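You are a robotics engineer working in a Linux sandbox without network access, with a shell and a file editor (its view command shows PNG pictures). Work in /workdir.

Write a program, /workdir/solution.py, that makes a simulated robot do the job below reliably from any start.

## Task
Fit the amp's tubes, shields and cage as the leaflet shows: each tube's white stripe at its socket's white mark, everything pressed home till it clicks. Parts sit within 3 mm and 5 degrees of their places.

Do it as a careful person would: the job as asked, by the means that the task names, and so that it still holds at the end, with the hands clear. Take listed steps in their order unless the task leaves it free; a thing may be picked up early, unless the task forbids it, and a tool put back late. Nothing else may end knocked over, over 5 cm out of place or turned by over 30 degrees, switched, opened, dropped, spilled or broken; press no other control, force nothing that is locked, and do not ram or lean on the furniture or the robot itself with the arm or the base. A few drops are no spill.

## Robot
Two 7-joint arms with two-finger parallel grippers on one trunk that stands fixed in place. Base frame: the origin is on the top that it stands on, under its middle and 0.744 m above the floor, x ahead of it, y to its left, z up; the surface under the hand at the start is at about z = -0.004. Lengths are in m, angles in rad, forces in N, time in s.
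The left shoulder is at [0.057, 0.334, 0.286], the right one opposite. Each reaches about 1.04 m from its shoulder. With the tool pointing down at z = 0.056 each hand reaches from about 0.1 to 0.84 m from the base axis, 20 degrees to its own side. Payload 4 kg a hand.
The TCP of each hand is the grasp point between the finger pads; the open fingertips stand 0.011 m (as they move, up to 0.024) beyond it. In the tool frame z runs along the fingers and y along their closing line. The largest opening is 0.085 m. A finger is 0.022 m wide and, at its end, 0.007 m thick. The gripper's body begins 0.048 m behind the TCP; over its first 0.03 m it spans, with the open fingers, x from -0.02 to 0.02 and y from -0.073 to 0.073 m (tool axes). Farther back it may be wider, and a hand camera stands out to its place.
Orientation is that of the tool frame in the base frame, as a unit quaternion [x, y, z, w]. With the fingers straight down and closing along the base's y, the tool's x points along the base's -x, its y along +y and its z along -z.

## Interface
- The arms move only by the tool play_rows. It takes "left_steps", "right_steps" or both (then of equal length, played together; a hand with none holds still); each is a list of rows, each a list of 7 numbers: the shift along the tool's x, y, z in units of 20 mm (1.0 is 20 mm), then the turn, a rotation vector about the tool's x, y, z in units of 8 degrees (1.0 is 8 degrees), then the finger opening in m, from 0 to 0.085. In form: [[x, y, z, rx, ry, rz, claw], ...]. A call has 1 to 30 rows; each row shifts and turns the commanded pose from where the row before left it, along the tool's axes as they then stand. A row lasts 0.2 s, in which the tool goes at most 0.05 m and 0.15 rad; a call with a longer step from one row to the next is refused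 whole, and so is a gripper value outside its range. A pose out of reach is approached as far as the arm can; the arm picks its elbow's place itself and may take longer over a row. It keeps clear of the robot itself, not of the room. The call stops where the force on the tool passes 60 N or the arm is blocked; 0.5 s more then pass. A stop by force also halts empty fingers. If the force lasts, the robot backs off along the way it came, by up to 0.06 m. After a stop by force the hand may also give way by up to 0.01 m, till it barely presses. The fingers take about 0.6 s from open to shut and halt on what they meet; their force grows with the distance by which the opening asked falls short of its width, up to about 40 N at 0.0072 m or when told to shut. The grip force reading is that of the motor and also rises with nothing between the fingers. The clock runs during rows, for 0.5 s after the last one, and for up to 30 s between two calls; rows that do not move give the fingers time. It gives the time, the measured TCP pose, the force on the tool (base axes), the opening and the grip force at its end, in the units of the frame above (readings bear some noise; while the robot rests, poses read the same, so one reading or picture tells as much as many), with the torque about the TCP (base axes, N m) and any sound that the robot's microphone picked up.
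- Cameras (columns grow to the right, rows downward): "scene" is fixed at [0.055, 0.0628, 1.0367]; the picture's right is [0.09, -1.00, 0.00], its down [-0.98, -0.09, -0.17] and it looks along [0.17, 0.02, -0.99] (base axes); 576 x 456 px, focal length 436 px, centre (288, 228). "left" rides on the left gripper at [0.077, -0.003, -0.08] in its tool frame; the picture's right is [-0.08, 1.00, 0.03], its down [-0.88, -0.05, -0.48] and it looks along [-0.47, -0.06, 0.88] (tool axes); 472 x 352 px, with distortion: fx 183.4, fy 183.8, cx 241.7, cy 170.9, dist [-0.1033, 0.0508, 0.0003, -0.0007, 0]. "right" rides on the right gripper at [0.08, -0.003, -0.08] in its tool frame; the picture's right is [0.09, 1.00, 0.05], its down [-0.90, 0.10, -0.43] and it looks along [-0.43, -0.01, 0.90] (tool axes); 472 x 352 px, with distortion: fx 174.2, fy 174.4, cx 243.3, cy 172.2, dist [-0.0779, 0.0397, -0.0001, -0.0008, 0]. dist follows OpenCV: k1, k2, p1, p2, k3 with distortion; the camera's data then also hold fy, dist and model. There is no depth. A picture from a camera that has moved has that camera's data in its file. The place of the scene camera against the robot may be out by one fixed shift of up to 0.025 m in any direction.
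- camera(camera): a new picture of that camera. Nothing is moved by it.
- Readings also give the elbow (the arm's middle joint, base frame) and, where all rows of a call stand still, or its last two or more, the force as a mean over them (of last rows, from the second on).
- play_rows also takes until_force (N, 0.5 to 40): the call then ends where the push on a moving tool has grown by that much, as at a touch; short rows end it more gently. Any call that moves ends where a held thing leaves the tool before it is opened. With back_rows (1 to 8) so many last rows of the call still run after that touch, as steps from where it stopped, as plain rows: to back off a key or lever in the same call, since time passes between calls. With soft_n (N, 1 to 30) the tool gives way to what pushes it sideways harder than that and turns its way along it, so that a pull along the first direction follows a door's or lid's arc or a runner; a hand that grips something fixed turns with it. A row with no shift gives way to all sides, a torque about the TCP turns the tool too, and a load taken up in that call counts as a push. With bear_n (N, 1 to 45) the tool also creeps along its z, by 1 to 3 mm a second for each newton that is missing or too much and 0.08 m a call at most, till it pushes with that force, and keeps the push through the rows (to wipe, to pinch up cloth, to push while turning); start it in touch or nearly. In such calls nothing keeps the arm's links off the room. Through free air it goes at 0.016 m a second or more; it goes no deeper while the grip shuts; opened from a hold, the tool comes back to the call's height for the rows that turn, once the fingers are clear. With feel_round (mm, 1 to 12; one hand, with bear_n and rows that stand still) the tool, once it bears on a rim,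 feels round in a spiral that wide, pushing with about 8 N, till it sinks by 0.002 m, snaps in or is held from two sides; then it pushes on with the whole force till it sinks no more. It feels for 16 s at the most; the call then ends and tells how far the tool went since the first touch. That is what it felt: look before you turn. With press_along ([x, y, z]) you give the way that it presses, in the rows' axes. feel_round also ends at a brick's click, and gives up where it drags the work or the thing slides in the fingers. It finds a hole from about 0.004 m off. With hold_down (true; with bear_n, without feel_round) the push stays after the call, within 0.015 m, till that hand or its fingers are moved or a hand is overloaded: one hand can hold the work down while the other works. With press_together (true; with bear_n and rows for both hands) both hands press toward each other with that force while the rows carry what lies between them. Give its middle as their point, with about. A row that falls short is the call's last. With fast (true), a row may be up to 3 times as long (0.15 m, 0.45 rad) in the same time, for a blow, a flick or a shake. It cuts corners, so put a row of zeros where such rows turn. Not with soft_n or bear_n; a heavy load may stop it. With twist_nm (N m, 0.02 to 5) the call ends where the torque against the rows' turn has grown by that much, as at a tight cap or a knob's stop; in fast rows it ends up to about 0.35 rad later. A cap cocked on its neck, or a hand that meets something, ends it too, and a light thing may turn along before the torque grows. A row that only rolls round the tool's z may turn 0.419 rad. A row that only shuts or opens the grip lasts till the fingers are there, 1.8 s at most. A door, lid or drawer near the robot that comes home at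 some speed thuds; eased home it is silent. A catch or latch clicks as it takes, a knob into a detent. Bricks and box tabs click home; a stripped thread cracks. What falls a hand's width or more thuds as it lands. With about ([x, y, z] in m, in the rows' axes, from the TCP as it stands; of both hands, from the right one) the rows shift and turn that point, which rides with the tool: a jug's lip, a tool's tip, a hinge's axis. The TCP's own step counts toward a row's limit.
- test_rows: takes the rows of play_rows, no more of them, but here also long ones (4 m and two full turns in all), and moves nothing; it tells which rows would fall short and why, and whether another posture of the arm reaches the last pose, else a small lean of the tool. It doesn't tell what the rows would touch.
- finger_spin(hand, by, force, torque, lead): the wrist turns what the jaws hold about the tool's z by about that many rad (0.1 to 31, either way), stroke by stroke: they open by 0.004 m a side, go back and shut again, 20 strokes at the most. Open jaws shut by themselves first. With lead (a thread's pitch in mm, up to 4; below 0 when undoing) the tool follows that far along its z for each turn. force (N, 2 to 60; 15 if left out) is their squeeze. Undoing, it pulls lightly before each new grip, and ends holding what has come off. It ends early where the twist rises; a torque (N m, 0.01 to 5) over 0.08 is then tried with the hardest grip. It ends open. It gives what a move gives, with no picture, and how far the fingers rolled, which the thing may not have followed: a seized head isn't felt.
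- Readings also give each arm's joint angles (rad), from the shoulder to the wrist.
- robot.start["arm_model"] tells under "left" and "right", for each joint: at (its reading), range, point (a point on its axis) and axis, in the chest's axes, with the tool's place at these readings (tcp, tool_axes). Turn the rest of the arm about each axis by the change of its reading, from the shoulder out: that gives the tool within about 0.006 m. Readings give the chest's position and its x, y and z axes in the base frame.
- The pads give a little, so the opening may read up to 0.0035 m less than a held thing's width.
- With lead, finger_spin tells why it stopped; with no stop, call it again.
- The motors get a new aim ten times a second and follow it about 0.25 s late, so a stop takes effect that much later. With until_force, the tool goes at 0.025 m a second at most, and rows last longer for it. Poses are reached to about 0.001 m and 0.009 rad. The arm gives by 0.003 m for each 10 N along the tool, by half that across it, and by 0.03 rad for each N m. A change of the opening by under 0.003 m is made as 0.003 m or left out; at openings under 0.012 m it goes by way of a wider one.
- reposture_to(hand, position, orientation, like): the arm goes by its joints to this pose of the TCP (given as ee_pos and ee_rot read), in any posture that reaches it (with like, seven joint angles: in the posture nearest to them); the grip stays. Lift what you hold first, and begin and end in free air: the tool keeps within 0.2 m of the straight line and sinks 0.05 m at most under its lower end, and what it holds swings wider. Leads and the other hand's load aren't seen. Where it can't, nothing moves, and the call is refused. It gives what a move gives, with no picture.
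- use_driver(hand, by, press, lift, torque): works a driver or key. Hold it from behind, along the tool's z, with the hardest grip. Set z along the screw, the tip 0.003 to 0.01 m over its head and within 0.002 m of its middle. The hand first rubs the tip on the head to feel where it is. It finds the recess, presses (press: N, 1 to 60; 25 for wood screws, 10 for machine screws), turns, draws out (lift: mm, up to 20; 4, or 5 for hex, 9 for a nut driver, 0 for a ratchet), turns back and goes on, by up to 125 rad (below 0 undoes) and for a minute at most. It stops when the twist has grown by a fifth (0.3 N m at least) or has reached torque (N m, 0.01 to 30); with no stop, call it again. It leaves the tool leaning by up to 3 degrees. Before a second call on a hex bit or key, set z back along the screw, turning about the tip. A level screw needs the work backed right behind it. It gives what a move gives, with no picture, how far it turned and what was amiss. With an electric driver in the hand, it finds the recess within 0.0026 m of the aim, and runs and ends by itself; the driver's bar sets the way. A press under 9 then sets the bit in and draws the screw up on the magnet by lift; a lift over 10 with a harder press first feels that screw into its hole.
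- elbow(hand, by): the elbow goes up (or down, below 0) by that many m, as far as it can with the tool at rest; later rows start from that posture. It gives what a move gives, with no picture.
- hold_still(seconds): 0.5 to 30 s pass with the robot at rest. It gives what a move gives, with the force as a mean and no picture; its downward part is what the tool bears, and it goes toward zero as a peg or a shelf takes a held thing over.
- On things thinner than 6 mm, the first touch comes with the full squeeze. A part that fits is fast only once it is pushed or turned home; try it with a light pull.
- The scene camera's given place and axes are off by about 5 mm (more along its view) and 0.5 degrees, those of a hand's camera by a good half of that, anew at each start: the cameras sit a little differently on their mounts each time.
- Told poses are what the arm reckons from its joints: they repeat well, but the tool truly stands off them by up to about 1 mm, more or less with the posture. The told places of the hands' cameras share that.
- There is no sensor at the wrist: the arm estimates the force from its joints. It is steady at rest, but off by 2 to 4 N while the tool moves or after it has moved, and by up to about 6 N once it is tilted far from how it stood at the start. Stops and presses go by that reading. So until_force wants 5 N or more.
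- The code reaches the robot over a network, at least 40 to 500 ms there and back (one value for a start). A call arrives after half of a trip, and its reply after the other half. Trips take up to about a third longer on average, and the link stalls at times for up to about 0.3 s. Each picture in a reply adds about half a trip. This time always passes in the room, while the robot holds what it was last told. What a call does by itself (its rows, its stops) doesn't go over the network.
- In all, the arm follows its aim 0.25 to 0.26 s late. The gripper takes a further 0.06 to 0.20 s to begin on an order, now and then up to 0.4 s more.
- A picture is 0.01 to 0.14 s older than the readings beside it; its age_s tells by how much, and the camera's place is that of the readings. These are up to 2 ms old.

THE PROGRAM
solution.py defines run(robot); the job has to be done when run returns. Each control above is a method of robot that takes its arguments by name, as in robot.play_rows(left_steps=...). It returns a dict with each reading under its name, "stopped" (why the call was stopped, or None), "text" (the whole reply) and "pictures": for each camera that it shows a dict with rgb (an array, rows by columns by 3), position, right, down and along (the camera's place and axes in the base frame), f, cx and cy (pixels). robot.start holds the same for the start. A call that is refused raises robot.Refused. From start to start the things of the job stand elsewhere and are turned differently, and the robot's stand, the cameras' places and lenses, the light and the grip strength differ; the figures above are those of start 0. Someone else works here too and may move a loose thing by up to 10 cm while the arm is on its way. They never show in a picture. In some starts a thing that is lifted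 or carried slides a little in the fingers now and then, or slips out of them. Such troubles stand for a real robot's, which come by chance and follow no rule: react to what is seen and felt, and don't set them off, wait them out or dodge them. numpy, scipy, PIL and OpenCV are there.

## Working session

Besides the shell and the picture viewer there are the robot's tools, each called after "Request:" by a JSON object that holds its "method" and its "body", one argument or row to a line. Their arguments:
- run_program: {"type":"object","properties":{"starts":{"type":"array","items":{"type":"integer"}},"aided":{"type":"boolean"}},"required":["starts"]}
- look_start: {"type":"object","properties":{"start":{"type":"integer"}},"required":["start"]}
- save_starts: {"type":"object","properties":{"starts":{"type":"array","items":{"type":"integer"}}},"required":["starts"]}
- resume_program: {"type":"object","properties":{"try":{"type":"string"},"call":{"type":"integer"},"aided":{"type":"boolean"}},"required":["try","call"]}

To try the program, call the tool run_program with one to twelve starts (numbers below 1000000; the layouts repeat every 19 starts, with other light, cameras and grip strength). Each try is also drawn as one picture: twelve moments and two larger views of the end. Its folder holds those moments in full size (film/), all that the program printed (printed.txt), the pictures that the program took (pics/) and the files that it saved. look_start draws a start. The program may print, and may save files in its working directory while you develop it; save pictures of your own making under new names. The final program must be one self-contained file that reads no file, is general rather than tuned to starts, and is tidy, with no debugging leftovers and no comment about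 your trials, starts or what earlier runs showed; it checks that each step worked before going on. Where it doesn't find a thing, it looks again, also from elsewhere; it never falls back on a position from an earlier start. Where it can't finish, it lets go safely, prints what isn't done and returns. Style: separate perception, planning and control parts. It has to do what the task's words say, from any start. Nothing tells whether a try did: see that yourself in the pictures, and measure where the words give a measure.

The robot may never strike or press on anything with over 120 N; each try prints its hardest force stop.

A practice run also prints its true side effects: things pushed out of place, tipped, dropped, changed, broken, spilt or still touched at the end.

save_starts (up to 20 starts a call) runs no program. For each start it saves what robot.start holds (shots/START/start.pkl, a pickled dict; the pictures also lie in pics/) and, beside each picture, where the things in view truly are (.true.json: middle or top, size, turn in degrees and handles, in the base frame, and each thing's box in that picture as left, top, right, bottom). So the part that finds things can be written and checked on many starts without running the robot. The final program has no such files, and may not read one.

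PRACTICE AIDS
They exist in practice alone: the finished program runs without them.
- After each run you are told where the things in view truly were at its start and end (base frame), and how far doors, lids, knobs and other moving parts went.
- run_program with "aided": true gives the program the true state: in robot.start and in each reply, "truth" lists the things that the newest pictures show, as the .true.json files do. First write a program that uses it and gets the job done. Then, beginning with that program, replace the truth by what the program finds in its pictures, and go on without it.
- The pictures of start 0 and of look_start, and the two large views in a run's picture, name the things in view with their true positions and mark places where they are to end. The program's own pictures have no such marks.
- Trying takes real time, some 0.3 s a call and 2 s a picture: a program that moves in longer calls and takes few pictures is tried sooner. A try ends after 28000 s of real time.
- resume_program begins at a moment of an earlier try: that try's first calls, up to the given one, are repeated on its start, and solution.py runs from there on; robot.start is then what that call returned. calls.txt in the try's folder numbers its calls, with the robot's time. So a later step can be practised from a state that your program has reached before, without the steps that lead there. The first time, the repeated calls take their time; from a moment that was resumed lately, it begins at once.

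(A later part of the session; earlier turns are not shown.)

```bash
cd /workdir && cat src/a_head.py src/b_kit.py src/c_view.py src/cc_edges.py
```

```text
"""Fits a tube amp's tubes, shields and cage with two arms.

A part that lies on the bench is lifted by one hand and passed to the other, which takes it by
its top. The free hand's camera then measures how it is held, and the part is lowered onto its
seat and pressed home.

Sections: geometry, the kit, perception, planning, control, the job.
"""
from contextlib import suppress
from copy import copy
from dataclasses import dataclass, field, replace
from functools import cached_property, lru_cache, partial
from itertools import islice

import cv2
import numpy as np
from scipy import ndimage
from scipy.linalg import expm
from scipy.optimize import least_squares
from scipy.spatial.transform import Rotation

# ======================================================================================
# Geometry
# ======================================================================================

EX, EY, EZ = np.eye(3)
DOWN = np.diag([-1.0, 1.0, -1.0])
HANDS = ("left", "right")
DEBUG = {}  # DEV
note = checkpoint = lambda *a, **k: None  # DEV


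def other(hand):
    return "right" if hand == "left" else "left"


def unit(v):
    v = np.asarray(v, float)
    return v / (np.linalg.norm(v, axis=-1, keepdims=True) + 1e-12)


def turn(rotvec):
    return Rotation.from_rotvec(rotvec).as_matrix()


def rotvec(matrix):
    return Rotation.from_matrix(matrix).as_rotvec()


def wrap(angle):
    return (angle + np.pi) % (2 * np.pi) - np.pi


def angle_between(a, b):
    return float(np.arccos(np.clip(unit(a) @ unit(b), -1, 1)))


def heading(angle):
    angle = np.asarray(angle, float)
    return np.stack([np.cos(angle), np.sin(angle), np.zeros_like(angle)], -1)


def pose(position=(0, 0, 0), axes=np.eye(3)):
    matrix = np.eye(4)
    matrix[:3, :3], matrix[:3, 3] = axes, position
    return matrix


def spin(angle):
    return pose(axes=turn(EZ * angle))


def inverse(matrix):
    return pose(-matrix[:3, :3].T @ matrix[:3, 3], matrix[:3, :3].T)


def carry(matrix, points):
    return np.asarray(points, float) @ matrix[:3, :3].T + matrix[:3, 3]


def axes_from(z, x_hint):
    """Axes with the given z, and x as near to the hint as can be."""
    z = unit(z)
    y = np.cross(z, x_hint)
    if np.linalg.norm(y) < 1e-6:
        y = np.cross(z, np.roll(x_hint, 1))
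    y = unit(y)
    return np.column_stack([np.cross(y, z), y, z])


def on_level(motion, point):
    """The share of a motion, as it moves a point, that goes along the bench."""
    axes = turn(EZ * rotvec(motion[:3, :3]))
    return pose((carry(motion, point) - axes @ point) * [1, 1, 0], axes)


def grid(*ticks):
    return np.stack(np.meshgrid(*ticks, indexing="ij"), -1).reshape(-1, len(ticks))


def interpolate(start, end, step, swing):
    """Evenly spaced poses after `start` up to `end`, at most a step and a swing apart."""
    shift, twist = end[:3, 3] - start[:3, 3], rotvec(start[:3, :3].T @ end[:3, :3])
    count = max(1, int(np.ceil(max(np.linalg.norm(shift) / step, np.linalg.norm(twist) / swing))))
    return [pose(start[:3, 3] + shift * share, start[:3, :3] @ turn(twist * share))
            for share in np.arange(1, count + 1) / count]


def angles_to(degrees, step):
    return np.radians(np.arange(0, degrees, step))


def bearing(azimuth, elevation):
    return np.cos(elevation) * heading(azimuth) + np.sin(elevation) * EZ


@dataclass
class Solid:
    """A box, or a cylinder along its z, given by its middle's pose and its half sizes."""
    frame: np.ndarray
    half: np.ndarray
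    is_round: bool = False

    def distance(self, points):
        local = (points - self.frame[:3, 3]) @ self.frame[:3, :3]
        if self.is_round:
            over = np.stack([np.hypot(local[..., 0], local[..., 1]) - self.half[0],
                             np.abs(local[..., 2]) - self.half[2]], -1)
        else:
            over = np.abs(local) - self.half
        return np.sqrt((np.maximum(over, 0) ** 2).sum(-1)) + np.minimum(over.max(-1), 0)

    def hides(self, eye, points):
        """Whether the lines from the eye to the points pass through the solid."""
        start = carry(inverse(self.frame), eye)
        run = carry(inverse(self.frame), points) - start + 1e-12
        ends = np.stack([(-self.half - start) / run, (self.half - start) / run])
        enter, leave = ends.min(0).max(-1), ends.max(0).min(-1)
        if self.is_round:
            square = (run[..., :2] ** 2).sum(-1)
            middle = -(run[..., :2] @ start[:2]) / square
            chord = np.sqrt(np.maximum(middle ** 2 - (start[:2] @ start[:2] - self.half[0] ** 2) / square, 0))
            enter, leave = np.maximum(enter, middle - chord), np.minimum(leave, middle + chord)
        return np.maximum(enter, 0) < np.minimum(leave, 1)


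def block(frame, low, high, is_round=False):
    low, high = np.asarray(low, float), np.asarray(high, float)
    return Solid(frame @ pose((low + high) / 2), (high - low) / 2, is_round)
# ======================================================================================
# The kit. Sizes are nominal; one common scale is measured on the amp.
# ======================================================================================

# The amp's frame lies on the bench under its row of sockets: x to its back, y to its left.
# The sockets' marks face its front.
SOCKET_Y = np.array([0.108, 0.045, -0.035, -0.095])
SOCKET_TOP, SOCKET_RADIUS, PIN_CIRCLE = 0.0754, 0.0155, 0.0088
CHASSIS = np.array([(-0.05, -0.15, 0.009), (0.12, 0.15, 0.062)])
TRANSFORMERS = np.array([(0.045, -0.125, 0.062), (0.115, 0.125, 0.13)])
CONTROLS = np.array([(-0.066, -0.135, 0.018), (-0.05, 0.05, 0.052)])
PLATE = np.array([(-0.023, -0.119, 0.062), (0.023, -0.011, 0.066)])

HOLDER = np.array([(-0.119, -0.0245, 0.003), (0.119, 0.0245, 0.022)])
HOLDER_PAD = np.array([(-0.12, -0.03, 0.0), (0.12, 0.03, 0.003)])
HOLDER_HOLES = [(x, 0, 0.01) for x in (-0.09, -0.03, 0.03, 0.09)]
PAGE_WIDTH, PAGE_HEIGHT, PAGE_LEAN = 0.412, 0.3, np.radians(30)

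PINS, LABEL, BASE_TOP = 0.012, (0.0185, 0.0235), 0.033
CAGE_BAR = 0.0585


@dataclass
class Amp:
    frame: np.ndarray
    scale: float

    @property
    def bench(self):
        return self.frame[2, 3]

    def point(self, local):
        return carry(self.frame, self.scale * np.asarray(local, float))

    def socket(self, index):
        return self.point([0, SOCKET_Y[index], SOCKET_TOP])

    def nudged(self, change):
        """Shifted by x, y, z, turned about the vertical and scaled."""
        return Amp(pose(change[:3]) @ self.frame @ spin(change[3]), self.scale + change[4])

    def solids(self):
        return [block(self.frame, *self.scale * box) for box in (CHASSIS * [(1, 1, 0), (1, 1, 1)], TRANSFORMERS, CONTROLS)]


@dataclass(frozen=True)
class Kind:
    """A sort of part. Its frame lies at its foot, with z toward its top; seated, it has the amp's axes.

    If it goes down to within `lead_in` of its seat without a push, it has found its way in.
    """
    name: str
    length: float
    radius: float
    top_radius: float
    base_tone: tuple = ()
    half_width: float = 0.0
    lead_in: float = 0.003

    @property
    def is_tube(self):
        return bool(self.base_tone)

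    @property
    def anchor(self):
        """The height of its most telling spot."""
        return (PINS + BASE_TOP) / 2 if self.is_tube else self.length / 2


PREAMP = Kind("preamp tube", 0.0715, 0.0142, 0.0132, (0.92, 0.58, 0.33))
POWER = Kind("power tube", 0.0895, 0.0155, 0.0145, (0.3, 0.3, 0.3))
RECTIFIER = Kind("rectifier", 0.0965, 0.016, 0.0151, (1.1, 0.32, 0.3))
SHIELD = Kind("shield", 0.077, 0.0185, 0.0185, lead_in=0.0065)
CAGE = Kind("cage", 0.106, 0.0265, 0.0265, half_width=0.058, lead_in=0.0038)

# The leaflet's steps: each part and where its foot sits in the amp's frame.
STEPS = [(kind, (0, y, SOCKET_TOP - PINS)) for kind, y in zip((PREAMP, PREAMP, POWER, RECTIFIER), SOCKET_Y)]
STEPS += [(SHIELD, (0, y, CHASSIS[1, 2])) for y in SOCKET_Y[:2]]
STEPS += [(CAGE, (0, SOCKET_Y[2:].mean(), CHASSIS[1, 2]))]


@dataclass(eq=False)
class Part:
    kind: Kind
    scale: float
    frame: np.ndarray
    score: float = 0.0

    @property
    def length(self):
        return self.kind.length * self.scale

    @property
    def radius(self):
        return self.kind.radius * self.scale

    @property
    def axis(self):
        return self.frame[:3, 2]

    @property
    def middle(self):
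        return carry(self.frame, EZ * self.length / 2)

    @property
    def corners(self):
        side = max(self.radius, self.kind.half_width * self.scale)
        return np.array([(-self.radius, -side, 0), (self.radius, side, self.length)])

    def point(self, local):
        return carry(self.frame, self.scale * np.asarray(local, float))

    def moved(self, matrix):
        return replace(self, frame=matrix @ self.frame)

    def flipped(self):
        """The same place, with top and foot exchanged."""
        return replace(self, frame=self.frame @ pose(EZ * self.length, np.diag([1.0, -1.0, -1.0])))

    def solid(self):
        return block(self.frame, *self.corners, self.kind is not CAGE)
# ======================================================================================
# Perception: pictures
# ======================================================================================

@lru_cache(64)
def mount_pose(*values):
    return pose(values[:3], turn(values[3:]))


class View:
    """A picture with its camera. `mount` corrects the told place of the camera.

    `drift` is how many pixels the whole picture may be off against the frame that it is used in.
    """

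    def __init__(self, data, camera, mount=None):
        self.camera, self.tools, self.blockers = camera, {}, np.empty((0, 4))
        self.drift = 0.0
        self.rgb = np.asarray(data["rgb"])[..., :3].astype(np.uint8)
        axes = np.column_stack([data["right"], data["down"], data["along"]])
        self.told = pose(data["position"], Rotation.from_matrix(axes).as_matrix())
        self.mount = np.zeros(6) if mount is None else mount
        self.focal = np.array([data["f"], data.get("fy", data["f"])], float)
        self.centre = np.array([data["cx"], data["cy"]], float)
        self.dist = np.array(data.get("dist", np.zeros(5)), float)

    def frame(self, mount=None):
        return self.told @ mount_pose(*(self.mount if mount is None else mount))

    @property
    def eye(self):
        return self.frame()[:3, 3]

    def project(self, points, mount=None):
        """Pixels of points; those behind the camera land far outside the picture."""
        local = carry(inverse(self.frame(mount)), points)
        depth = np.maximum(local[..., 2], 1e-4)
        x, y = (np.clip(local[..., i] / depth, -4, 4) for i in (0, 1))
        k1, k2, p1, p2, k3 = self.dist
        r2 = np.minimum(x * x + y * y, 5.0)
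        gain = 1 + r2 * (k1 + r2 * (k2 + r2 * k3))
        bent = np.stack([x * gain + 2 * p1 * x * y + p2 * (r2 + 2 * x * x),
                         y * gain + 2 * p2 * x * y + p1 * (r2 + 2 * y * y)], -1)
        return np.where(local[..., 2:] > 0.01, bent * self.focal + self.centre, -1e3)

    def rays(self, pixels):
        matrix = np.array([[self.focal[0], 0, self.centre[0]],
                           [0, self.focal[1], self.centre[1]], [0, 0, 1]])
        flat = cv2.undistortPointsIter(np.asarray(pixels, float).reshape(-1, 1, 2), matrix, self.dist,
                                       None, None, (cv2.TERM_CRITERIA_COUNT, 30, 0))[:, 0]
        return unit(np.column_stack([flat, np.ones(len(flat))])) @ self.frame()[:3, :3].T

    def inside(self, pixels, border=2):
        return ((pixels > border) & (pixels < np.array(self.rgb.shape[1::-1]) - 1 - border)).all(-1)

    @cached_property
    def robot_range(self):
        """For each pixel the distance to the robot's own arms and hands, or 9 m."""
        rows, columns = self.rgb.shape[:2]
        pixels = grid(np.arange(0.5, rows, 2), np.arange(0.5, columns, 2))[:, ::-1]
        rays = self.rays(pixels).astype(np.float32)
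        nearest = np.full(len(rays), 9, np.float32)
        for ball in self.blockers:
            offset, radius = ball[:3] - self.eye, ball[3] + 0.002
            distance = np.linalg.norm(offset)
            if distance > radius + 0.002:
                hit = rays @ np.float32(offset) > np.sqrt(distance ** 2 - radius ** 2)
                nearest[hit] = np.minimum(nearest[hit], distance - radius)
        nearest = cv2.morphologyEx(nearest.reshape(-1, (columns + 1) // 2), cv2.MORPH_OPEN, disc(4))
        return cv2.resize(nearest, (columns, rows), interpolation=cv2.INTER_NEAREST)

    def sees(self, points, solids=()):
        """Which points lie in the picture, hidden neither by the robot nor by the solids."""
        pixels = self.project(points)
        seen = self.inside(pixels) & (sample(self.robot_range, pixels) > np.linalg.norm(points - self.eye, axis=-1))
        if len(solids) and seen.any():
            low, high = points[seen].min(0), points[seen].max(0)
            shares = np.linspace(0, 1, 12)
            path = self.eye + shares[:, None] * ((low + high) / 2 - self.eye)
            cone = shares * np.linalg.norm(high - low) / 2 + np.linalg.norm(path[1] - path[0]) / 2
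            for solid in solids:
                if (solid.distance(path) < cone).any():
                    seen[seen] = ~solid.hides(self.eye, points[seen])
        return seen

    @cached_property
    def tone(self):
        """The picture's colours as multiples of the bench top's, which removes cast and exposure."""
        bench = grid(np.arange(0, 0.56, 0.01), np.arange(-0.48, 0.5, 0.01), [0.0])
        pixels = self.project(bench[self.sees(bench)])
        colours = sample(self.rgb, pixels) if len(pixels) > 100 else self.rgb.reshape(-1, 3)
        colours = colours.astype(np.float32) + 2
        level = colours.mean(1, keepdims=True)
        return (self.rgb.astype(np.float32) + 2) / (np.median(colours / level, axis=0) * np.median(level))

    def seen_from(self, hand):
        """The same view in the frame of a hand's tool as that stood."""
        view = copy(self)
        view.tone, view.robot_range = self.tone, self.robot_range
        view.told = inverse(self.tools[hand]) @ self.told
        view.drift = 0.0 if hand == self.camera else 1.5
        return view

    def colours(self, points, solids=()):
        """The colours at those of the points that are seen."""
        return sample(self.tone, self.project(points[self.sees(points, solids)]))

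    def plan_view(self, sheet, solids=()):
        """The colours at the points of a sheet, and which of them are seen."""
        return sample(self.tone, self.project(sheet)), self.sees(sheet, solids)


def sheet_at(frame, reach, step):
    """A square of points in the frame's xy plane; the first index runs along x."""
    reach = np.broadcast_to(reach, 2)
    x, y = (np.arange(-round(r / step), round(r / step) + 1) * step for r in reach)
    return carry(frame, grid(x, y, [0.0])).reshape(len(x), len(y), 3)


def disc(radius):
    return cv2.getStructuringElement(cv2.MORPH_ELLIPSE, (2 * radius + 1,) * 2)


def blur(image, sigma):
    return cv2.GaussianBlur(np.float32(image), (0, 0), sigma)


def correlate(image, kernel):
    return cv2.filter2D(np.float32(image), -1, np.float32(kernel), borderType=cv2.BORDER_CONSTANT)


def peaks(image, spacing, floor):
    """Indices of the local maxima above the floor, the highest first."""
    found = np.argwhere((image == ndimage.maximum_filter(image, 2 * spacing + 1)) & (image > floor))
    return found[np.argsort(-image[tuple(found.T)])]


def summit(before, middle, after):
    """Offset of the top of a parabola through three neighbouring values."""
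    return np.clip(0.5 * (after - before) / np.maximum(2 * middle - before - after, 1e-9), -1, 1)


def sample(image, pixels):
    """Bilinear samples of an image; zero outside it."""
    shape = pixels.shape[:-1]
    flat = pixels.reshape(-1, 2).astype(np.float32)
    count = len(flat)
    flat = np.vstack([flat, np.zeros((-count % 512 or 512, 2), np.float32)]).reshape(-1, 512, 2)
    values = cv2.remap(image, flat, None, cv2.INTER_LINEAR)
    return values.reshape((-1,) + image.shape[2:])[:count].reshape(shape + image.shape[2:])
# ======================================================================================
# Perception: fitting outlines to the edges in pictures
# ======================================================================================

def cut(curve, count):
    """A curve over 0..1 as short pieces of four points each."""
    return curve(((np.arange(count * 4) + 0.5) / (count * 4))[:, None]).reshape(count, 4, 3)


def straight(start, end, size=0.01):
    start, end = np.asarray(start, float), np.asarray(end, float)
    return cut(lambda share: start + share * (end - start), max(1, round(np.linalg.norm(end - start) / size)))


def circle(centre, radius, size=0.008):
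    return cut(lambda share: centre + radius * heading(2 * np.pi * share[:, 0]), max(6, round(6.3 * radius / size)))


def drum_outline(eye, low, high, radius, rims=(True, True), lids=(True, True)):
    """The edges of a cylinder along z that show from the eye. A lid is an end that nothing covers."""
    facing, side = np.arctan2(eye[1], eye[0]), np.hypot(eye[0], eye[1])
    pieces = [np.empty((0, 4, 3))]
    if side > 1.5 * radius:
        for sign in (-1, 1):
            flank = radius * heading(facing + sign * np.arccos(radius / side))
            pieces.append(straight(flank + low * EZ, flank + high * EZ))
    for height, outward, has_rim, is_lid in zip((low, high), (-1, 1), rims, lids):
        if has_rim:
            arcs = circle(height * EZ, radius)
            in_front = (arcs[..., :2] @ eye[:2]).min(1) > radius ** 2
            pieces.append(arcs[in_front | (is_lid and outward * unit(eye - height * EZ)[2] > 0.1)])
    return np.vstack(pieces)


def box_outline(eye, low, high, size=0.012):
    corners = np.array([low, high], float)
    pieces = []
    for along in range(3):
        a, b = (along + 1) % 3, (along + 2) % 3
        for i, j in np.ndindex(2, 2):
            if (2 * i - 1) * (eye[a] - corners[i, a]) > 0 or (2 * j - 1) * (eye[b] - corners[j, b]) > 0:
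                ends = corners.copy()
                ends[:, a], ends[:, b] = corners[i, a], corners[j, b]
                pieces.append(straight(*ends, size))
    return np.vstack(pieces)


def slide(way):
    """A freedom of a fit: a shift by up to the given way."""
    return pose(way, np.zeros((3, 3))) - np.diag([0, 0, 0, 1])


def pivot(point, twist):
    """A freedom of a fit: a turn about a point by up to the given rotation vector."""
    skew = np.cross(np.eye(3), twist)
    return pose(-skew @ point, skew) - np.diag([0, 0, 0, 1])


def on_bench(point, way, angle):
    return [slide(EX * way), slide(EY * way), pivot(point, EZ * angle)]


class EdgeSearch:
    """The edges that lie across an outline in several views, and how the freedoms shift the outline."""

    STEP = 0.5

    def __init__(self, outline, frame, freedoms, views, solids):
        found, whole = [], 1e-9
        for view in views:
            pieces = carry(frame, outline(carry(inverse(frame), view.eye)))
            pixels = view.project(pieces)
            lengths = np.linalg.norm(pixels[:, 0] - pixels[:, -1], axis=1)
            seen = view.sees(pieces, solids).all(1) & (lengths > 1)
            whole += np.minimum(lengths / 5, 1).sum()
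            if seen.any():
                middles, pixels = pieces[seen].mean(1), pixels[seen]
                normals = unit(np.gradient(pixels, axis=1)[..., ::-1] * [1, -1])
                moved = view.project(np.array([middles] + [middles + 0.01 * carry(f, middles) for f in freedoms]))
                slopes = ((moved[1:] - moved[0]) * normals.mean(1)).sum(-1).T / 0.01
                if any(view.drift for view in views):
                    slopes = np.hstack([slopes, view.drift * normals.mean(1)])
                found.append((view, pixels, normals, slopes, np.minimum(lengths[seen] / 5, 1)))
        self.count = sum(len(f[1]) for f in found)
        if not self.count:
            return
        self.slopes, self.weights = np.vstack([f[3] for f in found]), np.concatenate([f[4] for f in found])
        self.in_sight = self.weights.sum() / whole
        reach = min(int(np.linalg.norm(self.slopes, axis=1).max() * 1.2) + 5, 50)
        self.offsets = np.arange(-reach, reach + 0.1, self.STEP)
        colours = np.vstack([sample(view.tone, pixels[:, :, None] + normals[:, :, None] * self.offsets[:, None]).mean(1)
                             for view, pixels, normals, _, _ in found])
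        rise = np.sqrt((np.gradient(colours, self.STEP, axis=1) ** 2).mean(-1))
        before, after = np.roll(rise, 1, axis=1), np.roll(rise, -1, axis=1)
        contrast = (rise / (colours.mean(-1) + 0.15)) ** 2
        self.strength = contrast / (contrast + 0.045 ** 2) * (rise >= before) * (rise > after)
        self.places = self.offsets + self.STEP * summit(before, rise, after)

    def spread(self, sigma):
        taps = np.arange(-int(6 * sigma), int(6 * sigma) + 1) * self.STEP
        spread = np.exp(ndimage.grey_dilation(np.log(self.strength + 1e-6), mode="nearest",
                                              structure=-0.5 * (taps[None] / sigma) ** 2))
        spread[:, [0, -1]] = 0
        return np.float32(spread)

    def support(self, trials, sigma):
        """For each row of values the share of the outline that lies on edges."""
        columns = np.clip(np.float32(trials @ self.slopes.T - self.offsets[0]) / self.STEP, 0, len(self.offsets) - 1)
        rows = np.tile(np.arange(self.count, dtype=np.float32), (len(trials), 1))
        return cv2.remap(self.spread(sigma), columns, rows, cv2.INTER_LINEAR) @ self.weights / self.weights.sum()

    def merit(self, values):
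        """The support beyond what the pictures' edges give by chance."""
        chance = self.spread(0.7).mean(1) @ self.weights / self.weights.sum()
        return float((self.support(values[None], 0.7)[0] - chance) / (1 - chance)) * min(1, self.in_sight / 0.5)

    def best(self):
        """The values with the most support: a random search that narrows, then least squares."""
        random, count = np.random.default_rng(0), self.slopes.shape[1]
        span = np.median(np.linalg.norm(self.slopes, axis=1))
        trials = np.vstack([np.zeros(count), random.uniform(-1, 1, (60 * count ** 2, count))])
        for scatter in (0.15, 0.06, 0.025):
            kept = trials[np.argsort(-self.support(trials, max(0.7, scatter * span * 0.6)))[:12]]
            trials = np.vstack([kept, kept.repeat(8 * count, 0) + random.normal(0, scatter, (96 * count, count))])
        values, every = kept[0], np.arange(self.count)
        for sigma in (1.0, 1.0, 0.8, 0.8, 0.7, 0.7):
            pull = self.strength * np.exp(-0.5 * ((self.places - (self.slopes @ values)[:, None]) / sigma) ** 2)
            nearest = pull.argmax(1)
            weighted = self.slopes.T * (pull[every, nearest] * self.weights)
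            values = np.linalg.solve(weighted @ self.slopes + 2 * np.eye(count), weighted @ self.places[every, nearest])
        return values


def fit_outline(outline, frame, freedoms, views, solids=(), rounds=(1.0, 0.25)):
    """The pose near `frame` at which the outline lies best on the pictures' edges, and its support.

    Views that may have drifted are brought into line with it.
    """
    support = 0.0
    for share in rounds:
        search = EdgeSearch(outline, frame, np.multiply(freedoms, share), views, solids)
        if search.count < 8:
            return frame, 0.0
        values = search.best()
        frame = expm(np.tensordot(values[:len(freedoms)] * share, freedoms, 1)) @ frame
        support = search.merit(values)
        for view in views:
            view.centre = view.centre + view.drift * values[-2:]
    return frame, support
```

```bash
cd /workdir && cat src/d_amp.py src/e_parts.py
```

```text
# ======================================================================================
# Perception: the amp, and the cameras' true places
# ======================================================================================

def warmth(tone):
    """Near 0 on grey things, about 1 on orange and red ones."""
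    return (tone[..., 0] - tone[..., 2]) / (tone.mean(-1) + 0.1)


def redness(tone):
    return (tone[..., 0] - tone[..., 1]) / (tone.mean(-1) + 0.1)


def spot_amp(views):
    """A first guess at the amp from its row of sockets: orange, orange, black, red."""
    sheet = sheet_at(pose((0.35, 0, SOCKET_TOP - 0.005)), (0.25, 0.45), 0.002)
    best, best_score = None, 0.1
    shares = (SOCKET_Y - SOCKET_Y[0]) / (SOCKET_Y[3] - SOCKET_Y[0])
    for view in views:
        tone, seen = view.plan_view(sheet)
        warm, red = blur(warmth(tone) * seen, 2.5), blur(redness(tone) * seen, 2.5)
        dark = -np.log(blur(tone.mean(-1), 2.5) + 0.05)
        warm_spots = cv2.morphologyEx(warm, cv2.MORPH_TOPHAT, disc(10))
        dark_spots = cv2.morphologyEx(dark, cv2.MORPH_TOPHAT, disc(10))
        spots = peaks(warm_spots, 5, 0.15)[:60]
        for first in spots:
            for last in spots:
                span = sheet[tuple(first)] - sheet[tuple(last)]
                scale = np.linalg.norm(span) / (SOCKET_Y[0] - SOCKET_Y[3])
                if not 0.82 < scale < 1.2:
                    continue
                row = [tuple(np.rint(first + share * (last - first)).astype(int)) for share in shares]
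                between = [tuple(np.rint(first + share * (last - first)).astype(int)) for share in (0.155, 0.5, 0.85)]
                score = min(warm_spots[row[0]], warm_spots[row[1]], dark_spots[row[2]], warm_spots[row[3]],
                            2 * (red[row[3]] - red[row[0]])) - max(0, *(warm[cell] - 0.25 for cell in between))
                if score > best_score:
                    axes = axes_from(EZ, np.cross(span, EZ))
                    origin = sheet[tuple(first)] - scale * axes @ [0, SOCKET_Y[0], SOCKET_TOP]
                    best, best_score = Amp(pose(origin, axes), scale), score
    return best


def sight_socket(view, amp, index, reach):
    """The pixel of an empty socket's middle, found by its ring of pin holes; None if unseen."""
    step, centre = 0.0004, amp.socket(index)
    frame = pose(centre, amp.frame[:3, :3] * amp.scale)
    if not view.sees(sheet_at(frame, 0.014, 0.014)).all() or unit(view.eye - centre)[2] < 0.55:
        return None
    local = sheet_at(pose(), 0.02, step)
    radius = np.linalg.norm(local, axis=-1)
    holes = PIN_CIRCLE * heading(np.radians(np.arange(22.5, 360, 45)))
    dots = np.exp(-0.5 * (np.linalg.norm(local[:, :, None] - holes, axis=-1).min(-1) / 0.0012) ** 2)
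    band = np.abs(radius - PIN_CIRCLE - 0.0003) < 0.003
    dots = np.float32((dots[band].mean() - dots) * band)
    sheet = sheet_at(frame, 0.02 + reach, step)
    tone = sample(view.tone, view.project(sheet))
    blob = cv2.matchTemplate(np.float32(warmth(tone)), np.float32(radius < SOCKET_RADIUS), cv2.TM_CCOEFF_NORMED)
    light = np.log(tone[..., 0] + 0.05)
    light -= blur(light, 6)
    energy = cv2.matchTemplate(light ** 2, np.float32(band), cv2.TM_CCORR)
    match = cv2.matchTemplate(light, dots, cv2.TM_CCORR) / np.sqrt(np.maximum(energy, 1e-6) * (dots ** 2).sum())
    near = np.linalg.norm(np.indices(blob.shape).T - np.unravel_index(blob.argmax(), blob.shape), axis=-1).T < 18
    i, j = np.unravel_index(np.argmax((match * near)[1:-1, 1:-1]), np.subtract(match.shape, 2)) + np.array([1, 1])
    if blob.max() < 0.5 or match[i, j] < 0.55:
        return None
    offset = np.array([i + summit(*match[i - 1:i + 2, j]), j + summit(*match[i, j - 1:j + 2])]) - len(match) // 2
    return view.project(carry(frame, [*offset * step, 0]))


def socket_offset(view, amp, first_empty):
    """How far off its expected place a view shows the nearest empty socket; None if it shows none."""
    for index in (0, 1, 3):
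        if index >= first_empty and (pixel := sight_socket(view, amp, index, 0.006)) is not None:
            (ray,), expected = view.rays([pixel]), amp.socket(index)
            return view.eye + ray * (expected[2] - view.eye[2]) / ray[2] - expected
    return None


def calibrate(views, amp, mounts):
    """Fits the amp and corrects the hand cameras' mounts, from views with the hands turned many ways.

    Gives the amp, or None if a camera saw too few sockets.
    """
    for reach in (0.016, 0.005):
        sights = [(k, index, pixel) for k, view in enumerate(views) for index in (0, 1, 3)
                  if (pixel := sight_socket(view, amp, index, reach)) is not None]
        if any(len({k for k, _, _ in sights if views[k].camera == hand}) < 3 for hand in HANDS):
            return None

        def misfit(values):
            trial, errors = amp.nudged(values[:5]), values[17:].reshape(-1, 3)
            mount = dict(zip(HANDS, values[5:17].reshape(2, 6)))
            pixels = [views[k].project(trial.socket(index) + errors[k], mount[views[k].camera]) - pixel
                      for k, index, pixel in sights]
            return np.concatenate([np.ravel(pixels) / 0.25, errors.ravel() / 0.0004,
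                                   values[5:17] / np.tile(np.repeat([0.004, 0.006], 3), 2)])

        start = np.concatenate([np.zeros(5), mounts["left"], mounts["right"], np.zeros(3 * len(views))])
        values = least_squares(misfit, start, loss="soft_l1", f_scale=2, x_scale=0.003, max_nfev=25).x
        amp = amp.nudged(values[:5])
        mounts["left"][:], mounts["right"][:] = values[5:11], values[11:17]
    return amp
# ======================================================================================
# Perception: the parts
# ======================================================================================

def ramp(value, zero, one):
    return np.clip((value - zero) / (one - zero), 0, 1)


def hues(tone, floor=0.02):
    """Red over green and green over blue, as logarithms."""
    logs = np.log(tone + floor)
    return logs[..., 0] - logs[..., 1], logs[..., 1] - logs[..., 2]


def greyness(tone):
    return ramp(np.hypot(*hues(tone, 0.4)), 0.28, 0.14)


def colour_match(kind, tone):
    """From 0 to 1: how well colours suit a tube's base, a shield or the cage."""
    level, (red, yellow) = tone.mean(-1), hues(tone)
    if kind is PREAMP:
        return (ramp(red, 0.15, 0.32) * ramp(red, 0.95, 0.7) * ramp(yellow, 0, 0.15)
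                * ramp(level, 2.0, 1.5) * ramp(level, 0.25, 0.45))
    if kind is RECTIFIER:
        return ramp(red, 0.55, 0.8) * ramp(tone[..., 0], 0.3, 0.5)
    if kind is SHIELD:
        return greyness(tone) * ramp(level, 0.25, 0.45)
    return greyness(tone) * ramp(level, 0.65, 0.35)


def part_outline(part, eye):
    kind, scale = part.kind, part.scale
    if kind is CAGE:
        return box_outline(eye, *part.corners)
    if kind is SHIELD:
        return drum_outline(eye, 0, part.length, part.radius)
    from_above = unit(eye)[2] > 0.5
    return scale * np.vstack([
        drum_outline(eye / scale, 0.002, PINS - 0.002, 0.0037, rims=(False, False))[:2 * (unit(eye)[2] < 0.3)],
        drum_outline(eye / scale, PINS, BASE_TOP, kind.radius, lids=(True, False)),
        drum_outline(eye / scale, BASE_TOP + 0.003, kind.length - 0.012, kind.top_radius,
                     rims=(False, from_above), lids=(False, False))])


def fit_part(part, freedoms, views, solids=(), rounds=(1.0, 0.25)):
    frame, support = fit_outline(partial(part_outline, part), part.frame, freedoms, views, solids, rounds)
    return replace(part, frame=frame, score=support)


def near_side(part, view, radius, angles, heights):
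    """Points on a cylinder round the part's axis, at angles from the side that faces the camera."""
    eye = carry(inverse(part.frame), view.eye)
    places = grid(np.arctan2(eye[1], eye[0]) + np.radians(angles), heights)
    return part.point(radius * heading(places[:, 0]) + places[:, 1:] * EZ)


def likeness(part, views, solids=()):
    """From 0 to 1: how well the colours seen at the part's place suit it."""
    kind, body, dimness, lettering = part.kind, [[0.0]], [[1.0]], []
    is_lying = abs(part.axis[2]) < 0.5
    for view in views:
        if kind is CAGE:
            points = part.point(grid([0], np.linspace(-0.05, 0.05, 7), np.linspace(0.005, 0.1, 7)))
        elif abs(unit(view.eye - part.middle) @ part.axis) > 0.94:
            continue
        elif kind is SHIELD:
            points = near_side(part, view, kind.radius, (-62, 62), np.linspace(0.01, 0.067, 6))
            around = view.colours(near_side(part, view, 0.034, (-90, 90), np.linspace(-0.02, 0.1, 8)), solids)
            if len(around):
                dimness.append(ramp(view.colours(points, solids).mean(-1) / np.median(around), 1.6, 1.15) ** 2)
        else:
            points = near_side(part, view, kind.radius, (-45, -20, 20, 45), (0.0155, 0.027, 0.03))
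            inner = near_side(part, view, 0.004, (-50, 0, 50), np.linspace(0.045, kind.length - 0.008, 5))
            tone = view.colours(inner, solids)
            dimness.append(greyness(tone) * ramp(tone.mean(-1), 1.15, 0.8) ** is_lying)
            label = view.colours(near_side(part, view, kind.radius, range(-50, 51, 10), (0.02, 0.022)), solids)
            plain = view.colours(points, solids)
            if is_lying and len(label) > 8 and len(plain) > 4:
                lettering.append(np.percentile(label[:, 2], 70) / np.median(plain[:, 2]))
        body.append(colour_match(kind, view.colours(points, solids)))
    labelled = ramp(np.median(lettering), 0.9, 1.5) if lettering else 1.0
    return float(np.concatenate(body).mean() * np.concatenate(dimness).mean() * labelled)


def top_evidence(part, views, solids=()):
    """Above zero if a shield's or the cage's top is where its frame has it, below if at its foot.

    A shield's lid has a dark hole in its middle. The cage's plain cross bar lies nearer to its top.
    """
    def lid_contrast(trial, view, eye):
        ring, hole = (trial.point(circle(EZ * SHIELD.length, radius).reshape(-1, 3)) for radius in (0.0115, 0.002))
        if unit(eye - EZ * trial.length)[2] > 0.3 and view.sees(ring, solids).all():
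            return np.log(np.percentile(view.colours(ring).mean(-1), 15) / np.median(view.colours(hole))) - 0.1

    def bar_plainness(trial, view, eye):
        bar = trial.point(grid([np.sign(eye[0]) * CAGE.radius], np.linspace(-0.05, 0.05, 100),
                               CAGE_BAR + np.linspace(-0.0012, 0.0012, 5)))
        if abs(unit(eye - EZ * trial.length / 2)[0]) > 0.45 and view.sees(bar, solids).all():
            along = np.log(view.colours(bar).reshape(100, -1).mean(1))
            return np.log(0.04 / (np.std(along - ndimage.gaussian_filter1d(along, 5)) + 0.005))

    def evidence(trial):
        cue = lid_contrast if part.kind is SHIELD else bar_plainness
        found = [cue(trial, view, carry(inverse(trial.frame), view.eye)) for view in views]
        return np.mean([value for value in found if value is not None] or [0.0])

    DEBUG["ends"] = evidence(part), evidence(part.flipped())  # DEV
    return evidence(part) - evidence(part.flipped())


def resting(kind, amp, place, axes):
    """A part with the given axes that rests on the bench with its anchor over a place."""
    part = Part(kind, amp.scale, pose(axes=axes))
    height = np.abs(axes[2]) @ np.diff(part.corners, axis=0)[0] / 2
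    return part.moved(pose(np.append(place[:2], amp.bench + height) - part.point(EZ * kind.anchor)))


def lying_poses(kind, amp, place):
    sides = (EZ,) if kind is not CAGE else (EZ, None)
    return [resting(kind, amp, place, axes_from(axis, np.cross(axis, EZ) if side is None else side))
            for axis in heading(angles_to(360 if kind.is_tube else 180, 20)) for side in sides]


def standing_poses(kind, amp, place):
    return [resting(kind, amp, place, turn(EZ * angle))
            for angle in angles_to(180 if kind is CAGE else 1, 20)]


def nearest_views(views, point, solids, count):
    seeing = [view for view in views if view.sees(point[None], solids)[0]]
    return sorted(seeing, key=lambda view: np.linalg.norm(view.eye - point) / view.focal[0])[:count]


def best_fit(guesses, views, solids, way):
    """The guess that fits edges and colours best, once each has settled on the bench."""
    def settle(part, share):
        spins = part.kind is CAGE or abs(part.axis[2]) < 0.5
        freedoms = on_bench(part.point(EZ * part.kind.anchor), way, 0.2)
        part = fit_part(part, freedoms[:2 + spins], views, solids, (share,))
        return replace(part, score=part.score * np.sqrt(likeness(part, views, solids)))

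    if guesses[0].kind.is_tube and max(likeness(part, views, solids) for part in guesses[::3]) < 0.05:
        return guesses[0]
    return settle(max((settle(part, 1.0) for part in guesses), key=lambda part: part.score), 0.4)


def refine(part, views, solids):
    """A loose part fitted to close views with all its freedoms, and turned the right way round."""
    guesses, anchor = [part], part.point(EZ * part.kind.anchor)
    if part.kind.is_tube and part.axis[2] < 0.9:
        guesses = [part.moved(expm(pivot(anchor, EZ * angle))) for angle in angles_to(360, 20)]
    part = best_fit(guesses, views, solids, 0.006)
    tilts = [pivot(anchor, 0.05 * part.frame[:3, i]) for i in range(3 if part.kind is CAGE else 2)]
    part = fit_part(part, [slide(0.002 * way) for way in (EX, EY, EZ)] + tilts * int(abs(part.axis[2]) < 0.9), views, solids)
    part.score *= np.sqrt(likeness(part, views, solids))
    return part if part.kind.is_tube or top_evidence(part, views, solids) > 0 else part.flipped()
```

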